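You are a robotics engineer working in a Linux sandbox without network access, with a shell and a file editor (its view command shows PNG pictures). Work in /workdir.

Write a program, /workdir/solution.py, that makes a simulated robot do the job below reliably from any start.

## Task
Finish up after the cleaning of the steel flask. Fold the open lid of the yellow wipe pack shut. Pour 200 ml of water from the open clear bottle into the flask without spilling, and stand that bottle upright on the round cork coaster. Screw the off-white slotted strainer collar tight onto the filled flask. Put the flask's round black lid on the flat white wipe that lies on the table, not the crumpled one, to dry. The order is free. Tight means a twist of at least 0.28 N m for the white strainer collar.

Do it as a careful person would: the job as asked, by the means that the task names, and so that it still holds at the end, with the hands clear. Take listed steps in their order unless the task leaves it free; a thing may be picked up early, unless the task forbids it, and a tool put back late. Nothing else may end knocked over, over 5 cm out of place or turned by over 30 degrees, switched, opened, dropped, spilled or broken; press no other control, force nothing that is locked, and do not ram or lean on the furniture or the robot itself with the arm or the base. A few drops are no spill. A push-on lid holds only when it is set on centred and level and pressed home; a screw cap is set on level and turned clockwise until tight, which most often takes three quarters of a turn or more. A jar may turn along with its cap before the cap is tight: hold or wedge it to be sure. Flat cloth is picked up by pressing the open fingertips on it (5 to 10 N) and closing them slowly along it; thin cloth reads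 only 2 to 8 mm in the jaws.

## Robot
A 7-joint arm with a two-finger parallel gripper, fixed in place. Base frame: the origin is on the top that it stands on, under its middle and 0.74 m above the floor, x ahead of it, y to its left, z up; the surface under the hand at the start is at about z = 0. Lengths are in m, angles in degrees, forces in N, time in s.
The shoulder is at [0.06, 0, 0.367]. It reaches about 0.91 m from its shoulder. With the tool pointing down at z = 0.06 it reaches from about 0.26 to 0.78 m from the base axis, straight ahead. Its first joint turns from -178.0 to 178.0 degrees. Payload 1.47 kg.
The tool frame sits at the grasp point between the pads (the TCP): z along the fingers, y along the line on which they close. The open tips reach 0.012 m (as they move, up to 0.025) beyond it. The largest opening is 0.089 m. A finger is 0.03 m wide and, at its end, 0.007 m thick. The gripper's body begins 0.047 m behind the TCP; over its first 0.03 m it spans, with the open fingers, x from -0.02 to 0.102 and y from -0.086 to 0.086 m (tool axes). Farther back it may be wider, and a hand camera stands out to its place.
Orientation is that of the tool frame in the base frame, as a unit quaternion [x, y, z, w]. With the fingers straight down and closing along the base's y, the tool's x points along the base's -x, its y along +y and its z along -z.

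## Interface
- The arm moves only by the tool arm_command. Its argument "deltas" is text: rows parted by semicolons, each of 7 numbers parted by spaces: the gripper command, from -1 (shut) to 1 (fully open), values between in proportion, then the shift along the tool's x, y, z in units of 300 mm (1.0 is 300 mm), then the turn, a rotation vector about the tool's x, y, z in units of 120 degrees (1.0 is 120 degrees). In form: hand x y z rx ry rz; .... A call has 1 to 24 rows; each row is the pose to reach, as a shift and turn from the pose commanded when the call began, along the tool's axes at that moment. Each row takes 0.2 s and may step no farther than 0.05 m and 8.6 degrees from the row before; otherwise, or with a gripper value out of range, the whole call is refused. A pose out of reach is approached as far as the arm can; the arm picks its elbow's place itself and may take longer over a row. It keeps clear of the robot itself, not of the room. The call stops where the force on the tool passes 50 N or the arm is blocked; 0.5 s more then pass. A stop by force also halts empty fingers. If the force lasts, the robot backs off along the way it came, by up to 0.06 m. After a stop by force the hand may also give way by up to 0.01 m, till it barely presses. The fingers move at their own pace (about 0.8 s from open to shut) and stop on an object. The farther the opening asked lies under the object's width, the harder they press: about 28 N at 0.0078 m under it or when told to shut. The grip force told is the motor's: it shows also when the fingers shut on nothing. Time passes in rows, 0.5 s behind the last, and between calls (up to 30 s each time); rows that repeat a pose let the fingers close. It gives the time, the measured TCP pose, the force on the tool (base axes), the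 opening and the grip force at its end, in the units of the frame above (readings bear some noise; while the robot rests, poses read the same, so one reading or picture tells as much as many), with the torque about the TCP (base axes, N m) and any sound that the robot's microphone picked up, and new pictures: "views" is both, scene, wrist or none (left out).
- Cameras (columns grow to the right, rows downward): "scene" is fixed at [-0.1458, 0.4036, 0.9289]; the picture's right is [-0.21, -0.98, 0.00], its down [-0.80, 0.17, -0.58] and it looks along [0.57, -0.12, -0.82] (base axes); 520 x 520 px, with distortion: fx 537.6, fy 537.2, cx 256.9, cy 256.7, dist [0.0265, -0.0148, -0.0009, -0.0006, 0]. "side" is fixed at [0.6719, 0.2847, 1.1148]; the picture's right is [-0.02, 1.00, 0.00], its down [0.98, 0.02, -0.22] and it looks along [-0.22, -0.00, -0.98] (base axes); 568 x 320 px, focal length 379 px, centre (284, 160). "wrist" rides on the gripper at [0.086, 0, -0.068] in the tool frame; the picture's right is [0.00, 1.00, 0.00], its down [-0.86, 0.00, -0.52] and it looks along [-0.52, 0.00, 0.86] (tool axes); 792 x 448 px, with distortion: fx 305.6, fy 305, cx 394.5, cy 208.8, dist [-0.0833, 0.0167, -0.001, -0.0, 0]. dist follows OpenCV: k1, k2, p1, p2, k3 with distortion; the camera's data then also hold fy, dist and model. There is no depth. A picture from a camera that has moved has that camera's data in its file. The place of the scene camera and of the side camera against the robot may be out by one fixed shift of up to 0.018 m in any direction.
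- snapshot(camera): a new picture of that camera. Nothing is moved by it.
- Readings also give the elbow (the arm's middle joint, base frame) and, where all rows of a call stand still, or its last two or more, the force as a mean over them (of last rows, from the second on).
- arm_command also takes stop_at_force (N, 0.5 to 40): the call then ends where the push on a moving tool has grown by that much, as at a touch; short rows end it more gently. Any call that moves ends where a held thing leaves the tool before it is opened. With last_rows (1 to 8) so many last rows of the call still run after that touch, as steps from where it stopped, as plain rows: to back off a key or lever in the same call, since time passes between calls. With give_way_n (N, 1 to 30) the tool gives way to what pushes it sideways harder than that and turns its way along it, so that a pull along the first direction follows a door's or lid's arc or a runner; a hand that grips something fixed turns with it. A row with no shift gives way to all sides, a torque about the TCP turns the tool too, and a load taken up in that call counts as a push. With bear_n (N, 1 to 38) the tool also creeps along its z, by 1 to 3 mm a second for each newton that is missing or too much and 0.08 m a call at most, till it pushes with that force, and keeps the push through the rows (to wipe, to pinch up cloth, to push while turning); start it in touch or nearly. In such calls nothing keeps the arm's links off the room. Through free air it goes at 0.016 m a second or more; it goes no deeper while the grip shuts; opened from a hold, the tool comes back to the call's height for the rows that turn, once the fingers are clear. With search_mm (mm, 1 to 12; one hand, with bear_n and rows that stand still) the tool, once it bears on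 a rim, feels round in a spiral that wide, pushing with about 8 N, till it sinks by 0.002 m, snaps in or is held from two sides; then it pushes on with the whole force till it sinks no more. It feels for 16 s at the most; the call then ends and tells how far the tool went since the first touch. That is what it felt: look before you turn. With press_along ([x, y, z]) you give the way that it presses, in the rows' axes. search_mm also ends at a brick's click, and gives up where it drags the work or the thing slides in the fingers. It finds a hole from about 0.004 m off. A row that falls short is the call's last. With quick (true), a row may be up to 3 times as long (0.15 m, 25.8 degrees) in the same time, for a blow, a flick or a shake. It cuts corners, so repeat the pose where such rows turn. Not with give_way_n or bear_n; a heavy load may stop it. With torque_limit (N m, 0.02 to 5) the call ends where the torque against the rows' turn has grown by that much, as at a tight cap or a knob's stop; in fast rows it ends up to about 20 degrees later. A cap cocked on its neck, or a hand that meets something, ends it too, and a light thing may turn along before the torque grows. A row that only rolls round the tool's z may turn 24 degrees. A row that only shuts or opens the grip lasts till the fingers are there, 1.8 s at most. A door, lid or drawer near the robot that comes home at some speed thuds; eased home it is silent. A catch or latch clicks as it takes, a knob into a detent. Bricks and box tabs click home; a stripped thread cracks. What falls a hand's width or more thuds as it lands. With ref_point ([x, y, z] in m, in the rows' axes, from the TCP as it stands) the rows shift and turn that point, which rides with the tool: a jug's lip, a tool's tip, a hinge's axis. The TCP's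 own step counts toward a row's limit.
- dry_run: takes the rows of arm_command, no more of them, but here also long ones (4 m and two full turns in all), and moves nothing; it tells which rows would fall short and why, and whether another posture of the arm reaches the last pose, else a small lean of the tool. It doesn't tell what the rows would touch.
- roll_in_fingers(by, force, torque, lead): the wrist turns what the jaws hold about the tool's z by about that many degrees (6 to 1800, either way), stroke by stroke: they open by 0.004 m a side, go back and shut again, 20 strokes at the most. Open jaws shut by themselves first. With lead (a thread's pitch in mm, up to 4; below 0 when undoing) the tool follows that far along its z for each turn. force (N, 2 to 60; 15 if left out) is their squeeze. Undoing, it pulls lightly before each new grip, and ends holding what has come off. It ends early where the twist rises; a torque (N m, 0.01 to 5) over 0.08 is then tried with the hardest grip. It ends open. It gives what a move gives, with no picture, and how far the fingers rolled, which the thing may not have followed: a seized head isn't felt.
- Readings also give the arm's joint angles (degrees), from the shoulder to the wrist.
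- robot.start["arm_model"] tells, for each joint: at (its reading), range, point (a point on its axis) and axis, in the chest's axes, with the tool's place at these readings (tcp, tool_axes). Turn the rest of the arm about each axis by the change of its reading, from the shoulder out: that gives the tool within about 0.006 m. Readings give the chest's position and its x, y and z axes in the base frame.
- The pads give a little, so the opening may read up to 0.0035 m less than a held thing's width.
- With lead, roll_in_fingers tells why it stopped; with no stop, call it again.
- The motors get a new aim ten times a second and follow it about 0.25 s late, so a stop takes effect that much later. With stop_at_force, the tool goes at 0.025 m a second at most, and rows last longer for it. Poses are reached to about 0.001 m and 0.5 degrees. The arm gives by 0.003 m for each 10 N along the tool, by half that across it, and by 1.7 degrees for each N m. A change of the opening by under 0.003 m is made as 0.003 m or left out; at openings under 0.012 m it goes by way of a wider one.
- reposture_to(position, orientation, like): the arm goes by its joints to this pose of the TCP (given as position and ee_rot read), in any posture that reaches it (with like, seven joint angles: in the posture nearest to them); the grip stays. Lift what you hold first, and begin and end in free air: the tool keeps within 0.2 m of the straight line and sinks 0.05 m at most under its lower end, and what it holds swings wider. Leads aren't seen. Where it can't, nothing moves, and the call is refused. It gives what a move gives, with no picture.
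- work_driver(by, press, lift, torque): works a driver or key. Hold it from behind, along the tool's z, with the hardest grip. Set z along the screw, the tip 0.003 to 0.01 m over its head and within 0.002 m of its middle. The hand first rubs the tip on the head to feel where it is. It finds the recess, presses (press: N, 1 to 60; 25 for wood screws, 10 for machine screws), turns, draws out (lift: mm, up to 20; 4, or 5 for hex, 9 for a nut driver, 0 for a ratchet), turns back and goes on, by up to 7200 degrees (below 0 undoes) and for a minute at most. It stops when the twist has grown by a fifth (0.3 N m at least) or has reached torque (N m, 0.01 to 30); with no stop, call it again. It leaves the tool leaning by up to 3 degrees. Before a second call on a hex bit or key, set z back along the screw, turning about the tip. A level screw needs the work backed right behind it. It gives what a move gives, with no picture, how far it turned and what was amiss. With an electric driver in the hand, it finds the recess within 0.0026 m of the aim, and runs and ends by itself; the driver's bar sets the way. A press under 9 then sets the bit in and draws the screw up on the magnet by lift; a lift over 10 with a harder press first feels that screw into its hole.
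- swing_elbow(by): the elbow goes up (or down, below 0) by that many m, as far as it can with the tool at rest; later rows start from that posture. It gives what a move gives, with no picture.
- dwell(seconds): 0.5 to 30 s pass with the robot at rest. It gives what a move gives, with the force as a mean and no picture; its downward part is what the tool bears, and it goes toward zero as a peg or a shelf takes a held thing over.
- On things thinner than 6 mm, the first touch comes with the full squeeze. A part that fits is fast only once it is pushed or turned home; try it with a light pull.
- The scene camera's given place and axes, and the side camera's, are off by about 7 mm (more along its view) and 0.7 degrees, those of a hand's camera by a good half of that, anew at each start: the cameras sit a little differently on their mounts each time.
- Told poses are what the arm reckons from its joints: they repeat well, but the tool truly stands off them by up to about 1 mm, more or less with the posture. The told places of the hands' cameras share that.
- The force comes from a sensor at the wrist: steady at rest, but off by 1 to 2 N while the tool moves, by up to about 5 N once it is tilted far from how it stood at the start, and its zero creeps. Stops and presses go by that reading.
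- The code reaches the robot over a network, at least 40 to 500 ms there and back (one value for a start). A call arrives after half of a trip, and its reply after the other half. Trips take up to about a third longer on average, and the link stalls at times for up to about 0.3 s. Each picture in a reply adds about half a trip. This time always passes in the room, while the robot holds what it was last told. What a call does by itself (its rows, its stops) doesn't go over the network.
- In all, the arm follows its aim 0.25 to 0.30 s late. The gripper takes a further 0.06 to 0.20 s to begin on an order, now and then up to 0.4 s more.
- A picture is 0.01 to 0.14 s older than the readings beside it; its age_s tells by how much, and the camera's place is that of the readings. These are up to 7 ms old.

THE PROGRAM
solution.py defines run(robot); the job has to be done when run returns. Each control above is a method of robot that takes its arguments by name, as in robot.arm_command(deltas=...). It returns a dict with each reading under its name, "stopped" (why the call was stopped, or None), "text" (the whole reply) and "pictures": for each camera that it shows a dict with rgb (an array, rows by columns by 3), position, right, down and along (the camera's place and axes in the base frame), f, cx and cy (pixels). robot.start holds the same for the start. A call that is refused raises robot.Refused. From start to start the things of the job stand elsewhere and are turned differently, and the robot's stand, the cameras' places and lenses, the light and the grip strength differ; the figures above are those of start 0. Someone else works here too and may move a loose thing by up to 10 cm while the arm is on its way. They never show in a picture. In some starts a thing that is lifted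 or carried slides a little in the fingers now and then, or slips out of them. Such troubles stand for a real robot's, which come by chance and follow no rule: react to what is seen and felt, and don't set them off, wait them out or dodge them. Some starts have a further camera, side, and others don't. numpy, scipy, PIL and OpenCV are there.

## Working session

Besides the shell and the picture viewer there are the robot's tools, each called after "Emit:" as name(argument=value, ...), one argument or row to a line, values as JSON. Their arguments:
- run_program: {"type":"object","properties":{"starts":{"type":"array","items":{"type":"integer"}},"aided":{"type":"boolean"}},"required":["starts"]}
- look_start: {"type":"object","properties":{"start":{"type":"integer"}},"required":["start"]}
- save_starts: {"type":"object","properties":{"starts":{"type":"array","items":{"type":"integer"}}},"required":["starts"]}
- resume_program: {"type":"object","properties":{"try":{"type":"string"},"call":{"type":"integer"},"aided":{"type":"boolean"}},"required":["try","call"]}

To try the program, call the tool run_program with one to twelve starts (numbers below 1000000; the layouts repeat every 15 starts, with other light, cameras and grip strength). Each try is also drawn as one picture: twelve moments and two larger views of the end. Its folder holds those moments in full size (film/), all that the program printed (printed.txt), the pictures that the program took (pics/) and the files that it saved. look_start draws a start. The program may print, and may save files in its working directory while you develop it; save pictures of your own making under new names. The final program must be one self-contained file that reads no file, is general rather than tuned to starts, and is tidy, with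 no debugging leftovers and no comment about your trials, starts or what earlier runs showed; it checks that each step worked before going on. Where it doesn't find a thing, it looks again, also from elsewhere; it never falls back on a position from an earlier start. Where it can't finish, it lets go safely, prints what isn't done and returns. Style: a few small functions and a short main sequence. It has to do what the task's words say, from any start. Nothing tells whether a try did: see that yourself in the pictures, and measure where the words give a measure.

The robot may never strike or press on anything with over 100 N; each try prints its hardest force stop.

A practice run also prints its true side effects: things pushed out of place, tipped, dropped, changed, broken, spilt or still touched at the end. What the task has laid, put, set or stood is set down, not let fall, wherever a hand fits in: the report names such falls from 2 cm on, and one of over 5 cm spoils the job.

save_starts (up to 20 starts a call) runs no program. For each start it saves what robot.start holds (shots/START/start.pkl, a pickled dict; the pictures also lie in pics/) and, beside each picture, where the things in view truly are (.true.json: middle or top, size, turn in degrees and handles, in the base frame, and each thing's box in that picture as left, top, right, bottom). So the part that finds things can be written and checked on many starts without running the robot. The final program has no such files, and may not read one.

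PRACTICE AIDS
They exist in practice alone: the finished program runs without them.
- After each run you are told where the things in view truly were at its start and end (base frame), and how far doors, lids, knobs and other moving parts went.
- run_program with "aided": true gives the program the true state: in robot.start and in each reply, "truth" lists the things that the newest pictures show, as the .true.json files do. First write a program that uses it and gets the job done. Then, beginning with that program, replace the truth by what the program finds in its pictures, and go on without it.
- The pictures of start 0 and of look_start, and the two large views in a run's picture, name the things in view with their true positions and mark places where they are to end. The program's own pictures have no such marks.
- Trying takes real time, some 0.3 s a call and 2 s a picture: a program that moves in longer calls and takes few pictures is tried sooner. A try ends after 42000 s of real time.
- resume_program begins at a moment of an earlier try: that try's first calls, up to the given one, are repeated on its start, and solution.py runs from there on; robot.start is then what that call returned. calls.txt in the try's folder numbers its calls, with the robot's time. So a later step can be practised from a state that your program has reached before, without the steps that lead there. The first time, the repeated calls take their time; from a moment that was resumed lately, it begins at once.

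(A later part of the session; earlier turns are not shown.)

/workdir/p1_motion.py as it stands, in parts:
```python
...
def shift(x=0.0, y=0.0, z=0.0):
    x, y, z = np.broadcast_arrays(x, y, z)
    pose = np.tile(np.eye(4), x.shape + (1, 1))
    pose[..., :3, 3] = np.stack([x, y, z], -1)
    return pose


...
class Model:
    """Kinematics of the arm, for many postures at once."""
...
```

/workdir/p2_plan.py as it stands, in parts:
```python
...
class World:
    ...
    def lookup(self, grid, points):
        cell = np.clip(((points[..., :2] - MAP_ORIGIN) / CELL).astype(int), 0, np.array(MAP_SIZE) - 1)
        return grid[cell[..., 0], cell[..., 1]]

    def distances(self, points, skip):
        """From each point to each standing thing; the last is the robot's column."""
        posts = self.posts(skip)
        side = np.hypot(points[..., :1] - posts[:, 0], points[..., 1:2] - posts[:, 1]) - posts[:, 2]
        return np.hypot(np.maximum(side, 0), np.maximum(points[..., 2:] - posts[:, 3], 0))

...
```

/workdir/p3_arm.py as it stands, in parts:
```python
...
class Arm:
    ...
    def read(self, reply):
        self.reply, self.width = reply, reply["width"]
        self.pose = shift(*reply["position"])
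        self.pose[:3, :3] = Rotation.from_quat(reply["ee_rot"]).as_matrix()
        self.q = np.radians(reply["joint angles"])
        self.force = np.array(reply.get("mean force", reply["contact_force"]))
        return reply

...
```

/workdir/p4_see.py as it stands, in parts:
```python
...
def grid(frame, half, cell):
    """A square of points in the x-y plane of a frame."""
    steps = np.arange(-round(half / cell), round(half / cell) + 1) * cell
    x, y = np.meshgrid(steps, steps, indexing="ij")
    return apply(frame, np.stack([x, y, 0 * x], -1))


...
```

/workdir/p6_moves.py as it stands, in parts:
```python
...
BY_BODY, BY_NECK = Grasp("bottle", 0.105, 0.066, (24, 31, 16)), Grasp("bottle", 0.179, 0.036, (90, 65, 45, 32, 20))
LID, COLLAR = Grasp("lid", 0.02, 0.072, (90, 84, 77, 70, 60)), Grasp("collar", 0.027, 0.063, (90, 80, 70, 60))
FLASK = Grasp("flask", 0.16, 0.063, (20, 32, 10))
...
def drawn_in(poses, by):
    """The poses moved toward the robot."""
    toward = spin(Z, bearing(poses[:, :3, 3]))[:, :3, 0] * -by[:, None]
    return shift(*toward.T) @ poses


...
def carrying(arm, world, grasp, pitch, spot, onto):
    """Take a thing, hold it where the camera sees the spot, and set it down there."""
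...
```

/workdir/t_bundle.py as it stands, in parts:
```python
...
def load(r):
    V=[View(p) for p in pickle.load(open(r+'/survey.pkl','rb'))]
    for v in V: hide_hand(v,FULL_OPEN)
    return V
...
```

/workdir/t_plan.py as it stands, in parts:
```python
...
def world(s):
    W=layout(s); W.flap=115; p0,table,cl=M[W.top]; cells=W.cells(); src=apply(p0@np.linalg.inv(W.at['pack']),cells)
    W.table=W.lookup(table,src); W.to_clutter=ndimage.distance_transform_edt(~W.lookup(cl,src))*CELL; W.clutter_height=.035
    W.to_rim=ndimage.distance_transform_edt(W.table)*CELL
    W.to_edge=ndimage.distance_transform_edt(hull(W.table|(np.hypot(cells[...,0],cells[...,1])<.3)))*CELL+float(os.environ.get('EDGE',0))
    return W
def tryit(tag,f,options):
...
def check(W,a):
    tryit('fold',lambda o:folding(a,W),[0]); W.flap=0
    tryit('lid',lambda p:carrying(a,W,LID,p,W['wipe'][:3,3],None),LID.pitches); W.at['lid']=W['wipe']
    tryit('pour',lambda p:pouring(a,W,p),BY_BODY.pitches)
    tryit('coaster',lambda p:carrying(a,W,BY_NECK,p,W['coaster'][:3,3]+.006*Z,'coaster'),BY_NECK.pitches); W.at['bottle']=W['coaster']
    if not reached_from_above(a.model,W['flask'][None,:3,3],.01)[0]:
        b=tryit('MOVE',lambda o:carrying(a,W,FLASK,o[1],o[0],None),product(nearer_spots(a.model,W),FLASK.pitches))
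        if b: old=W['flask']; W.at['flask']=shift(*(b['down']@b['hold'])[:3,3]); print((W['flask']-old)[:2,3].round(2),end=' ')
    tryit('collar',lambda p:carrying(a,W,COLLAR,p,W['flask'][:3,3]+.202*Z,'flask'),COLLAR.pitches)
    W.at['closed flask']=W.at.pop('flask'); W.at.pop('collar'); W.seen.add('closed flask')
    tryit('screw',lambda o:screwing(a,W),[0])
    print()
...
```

```bash
cd /workdir && cat > t_dbg.py <<'E'
from t_plan import *
out=[]
for s in (3,14,4):
    W=world(s); W.flap=0; c=W['lid'][:3,3]
    g=grid(shift(*c),.2,.001)
    img=np.full(g.shape[:2]+(3,),255,np.uint8)
    img[W.lookup(W.to_clutter,g)==0]=(255,0,0)
    img[W.distances(g,()).min(-1)==0]=(0,0,255)
    img[W.lookup(W.to_edge,g)==0]=(0,0,0)
    img[np.linalg.norm(g-W['wipe'][:3,3],axis=-1)<.005]=(0,200,0)
    out.append(img[::-1,::-1])
cv2.imwrite('v/dbg.png',np.hstack(out)[...,::-1])
E
python3 t_dbg.py; ls runs/023_start30/pics | head; cat runs/023_start30/pics/$(ls runs/023_start30/pics | grep json | tail -1) | head -c 700
```

```text
000_scene.json
000_scene.png
000_side.json
000_side.png
000_wrist.json
000_wrist.png
008_wrist.json
008_wrist.png
013_wrist.json
013_wrist.png
{"position": [0.4622, 0.1077, 0.5009], "right": [0.911, 0.3815, -0.1569], "down": [0.3635, -0.9222, -0.1318], "along": [-0.1949, 0.063, -0.9788], "f": 305.6, "cx": 394.5, "cy": 208.8, "fy": 305.0, "dist": [-0.0833, 0.0167, -0.001, -0.0, 0], "model": "radial", "age_s": 0.11}
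```

View /workdir/v/dbg.png

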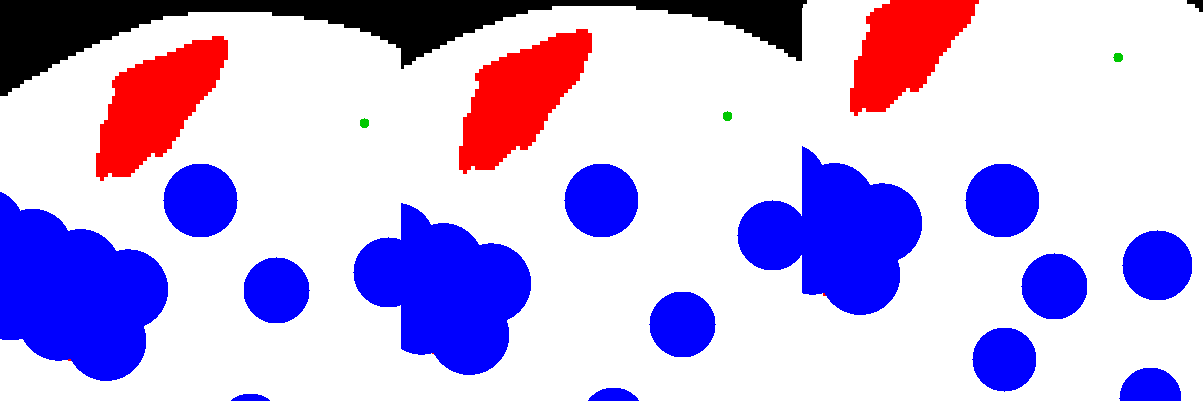

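```bash
cd /workdir && python3 - <<'E'
s=open('t_plan.py').read()
l="""    tryit('lid',lambda p:carrying(a,W,LID,p,W['wipe'][:3,3],None),LID.pitches); W.at['lid']=W['wipe']\n"""
s=s.replace(l,'').replace("    if not reached_from_above",l+"    if not reached_from_above")
open('t_plan.py','w').write(s)
E
cat > t_lid.py <<'E'
from t_plan import *
for s in map(int,sys.argv[1:]):
    W=world(s); a=types.SimpleNamespace(model=Model(pickle.load(open(f'shots/{s}/start.pkl','rb')))); W.flap=0; W.at['bottle']=W['coaster']
    for d in (0,.012):
        print(s,d,end=' '); tryit('lid',lambda p:carrying(a,W,LID,p,drawn_in(W['wipe'][None],np.array([d]))[0,:3,3],None),(90,86,82,77,70,60)); print()
E
export OMP_NUM_THREADS=1; (python3 t_lid.py 3 5 0 > v/a.txt 2>&1 & python3 t_lid.py 14 4 > v/b.txt 2>&1; wait); cat v/a.txt v/b.txt
```

```text
3 0 Traceback (most recent call last):
  File "/workdir/t_lid.py", line 5, in <module>
    print(s,d,end=' '); tryit('lid',lambda p:carrying(a,W,LID,p,drawn_in(W['wipe'][None],np.array([d]))[0,:3,3],None),(90,86,82,77,70,60)); print()
                        ~~~~~^^^^^^^^^^^^^^^^^^^^^^^^^^^^^^^^^^^^^^^^^^^^^^^^^^^^^^^^^^^^^^^^^^^^^^^^^^^^^^^^^^^^^^^^^^^^^^^^^^^^^^^^^^^^^
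  File "/workdir/t_plan.py", line 15, in tryit
    P=f(o); b=P.best(); out.append(f'{o if np.isscalar(o) else ""}:{len(P)}c{b["cost"]:.1f}')
  File "/workdir/t_lid.py", line 5, in <lambda>
    print(s,d,end=' '); tryit('lid',lambda p:carrying(a,W,LID,p,drawn_in(W['wipe'][None],np.array([d]))[0,:3,3],None),(90,86,82,77,70,60)); print()
                                             ~~~~~~~~^^^^^^^^^^^^^^^^^^^^^^^^^^^^^^^^^^^^^^^^^^^^^^^^^^^^^^^^^^^^^^^^
  File "/workdir/p6_moves.py", line 73, in carrying
    plans["cost"] += 0.3 * grasp.pitches.index(pitch)
                           ~~~~~~~~~~~~~~~~~~~^^^^^^^
ValueError: tuple.index(x): x not in tuple
14 0 Traceback (most recent call last):
  File "/workdir/t_lid.py", line 5, in <module>
    print(s,d,end=' '); tryit('lid',lambda p:carrying(a,W,LID,p,drawn_in(W['wipe'][None],np.array([d]))[0,:3,3],None),(90,86,82,77,70,60)); print()
                        ~~~~~^^^^^^^^^^^^^^^^^^^^^^^^^^^^^^^^^^^^^^^^^^^^^^^^^^^^^^^^^^^^^^^^^^^^^^^^^^^^^^^^^^^^^^^^^^^^^^^^^^^^^^^^^^^^^
  File "/workdir/t_plan.py", line 15, in tryit
    P=f(o); b=P.best(); out.append(f'{o if np.isscalar(o) else ""}:{len(P)}c{b["cost"]:.1f}')
  File "/workdir/t_lid.py", line 5, in <lambda>
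    print(s,d,end=' '); tryit('lid',lambda p:carrying(a,W,LID,p,drawn_in(W['wipe'][None],np.array([d]))[0,:3,3],None),(90,86,82,77,70,60)); print()
                                             ~~~~~~~~^^^^^^^^^^^^^^^^^^^^^^^^^^^^^^^^^^^^^^^^^^^^^^^^^^^^^^^^^^^^^^^^
  File "/workdir/p6_moves.py", line 73, in carrying
    plans["cost"] += 0.3 * grasp.pitches.index(pitch)
                           ~~~~~~~~~~~~~~~~~~~^^^^^^^
ValueError: tuple.index(x): x not in tuple
```

```bash
cd /workdir && sed -i 's/    plans\["cost"\] += 0.3 \* grasp.pitches.index(pitch)/    plans["cost"] += 0.03 * abs(pitch - grasp.pitches[0])/; s/(90, 84, 77, 70, 60)/(90, 86, 82, 77, 70, 60)/' p6_moves.py; export OMP_NUM_THREADS=1; (python3 t_lid.py 3 5 0 > v/a.txt 2>&1 & python3 t_lid.py 14 4 > v/b.txt 2>&1; wait); cat v/a.txt v/b.txt
```

```text
3 0 lid 90:F53 86:438c7.4 82:441c7.3 77:F53 70:F53 60:F53 6s | 
3 0.012 lid 90:F53 86:434c4.3 82:442c4.8 77:F53 70:F53 60:F53 6s | 
5 0 lid 90:F85 86:450c6.6 82:451c6.1 77:440c5.6 70:422c5.4 60:475c5.2 19s | 
5 0.012 lid 90:398c3.3 86:437c3.2 82:442c3.4 77:448c4.4 70:420c4.5 60:467c5.0 21s | 
0 0 lid 90:F85 86:463c5.3 82:466c4.6 77:469c3.3 70:481c2.5 25s | 
0 0.012 lid 90:397c1.7 5s | 
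14 0 lid 90:F85 86:F85 82:F85 77:437c3.5 70:435c2.6 19s | 
14 0.012 lid 90:F85 86:F85 82:440c2.8 11s | 
4 0 lid 90:F53 86:428c7.1 82:422c6.1 77:421c4.6 70:409c3.7 60:468c4.2 20s | 
4 0.012 lid 90:F53 86:446c4.9 82:458c4.0 77:431c3.0 70:426c2.7 19s | 
```

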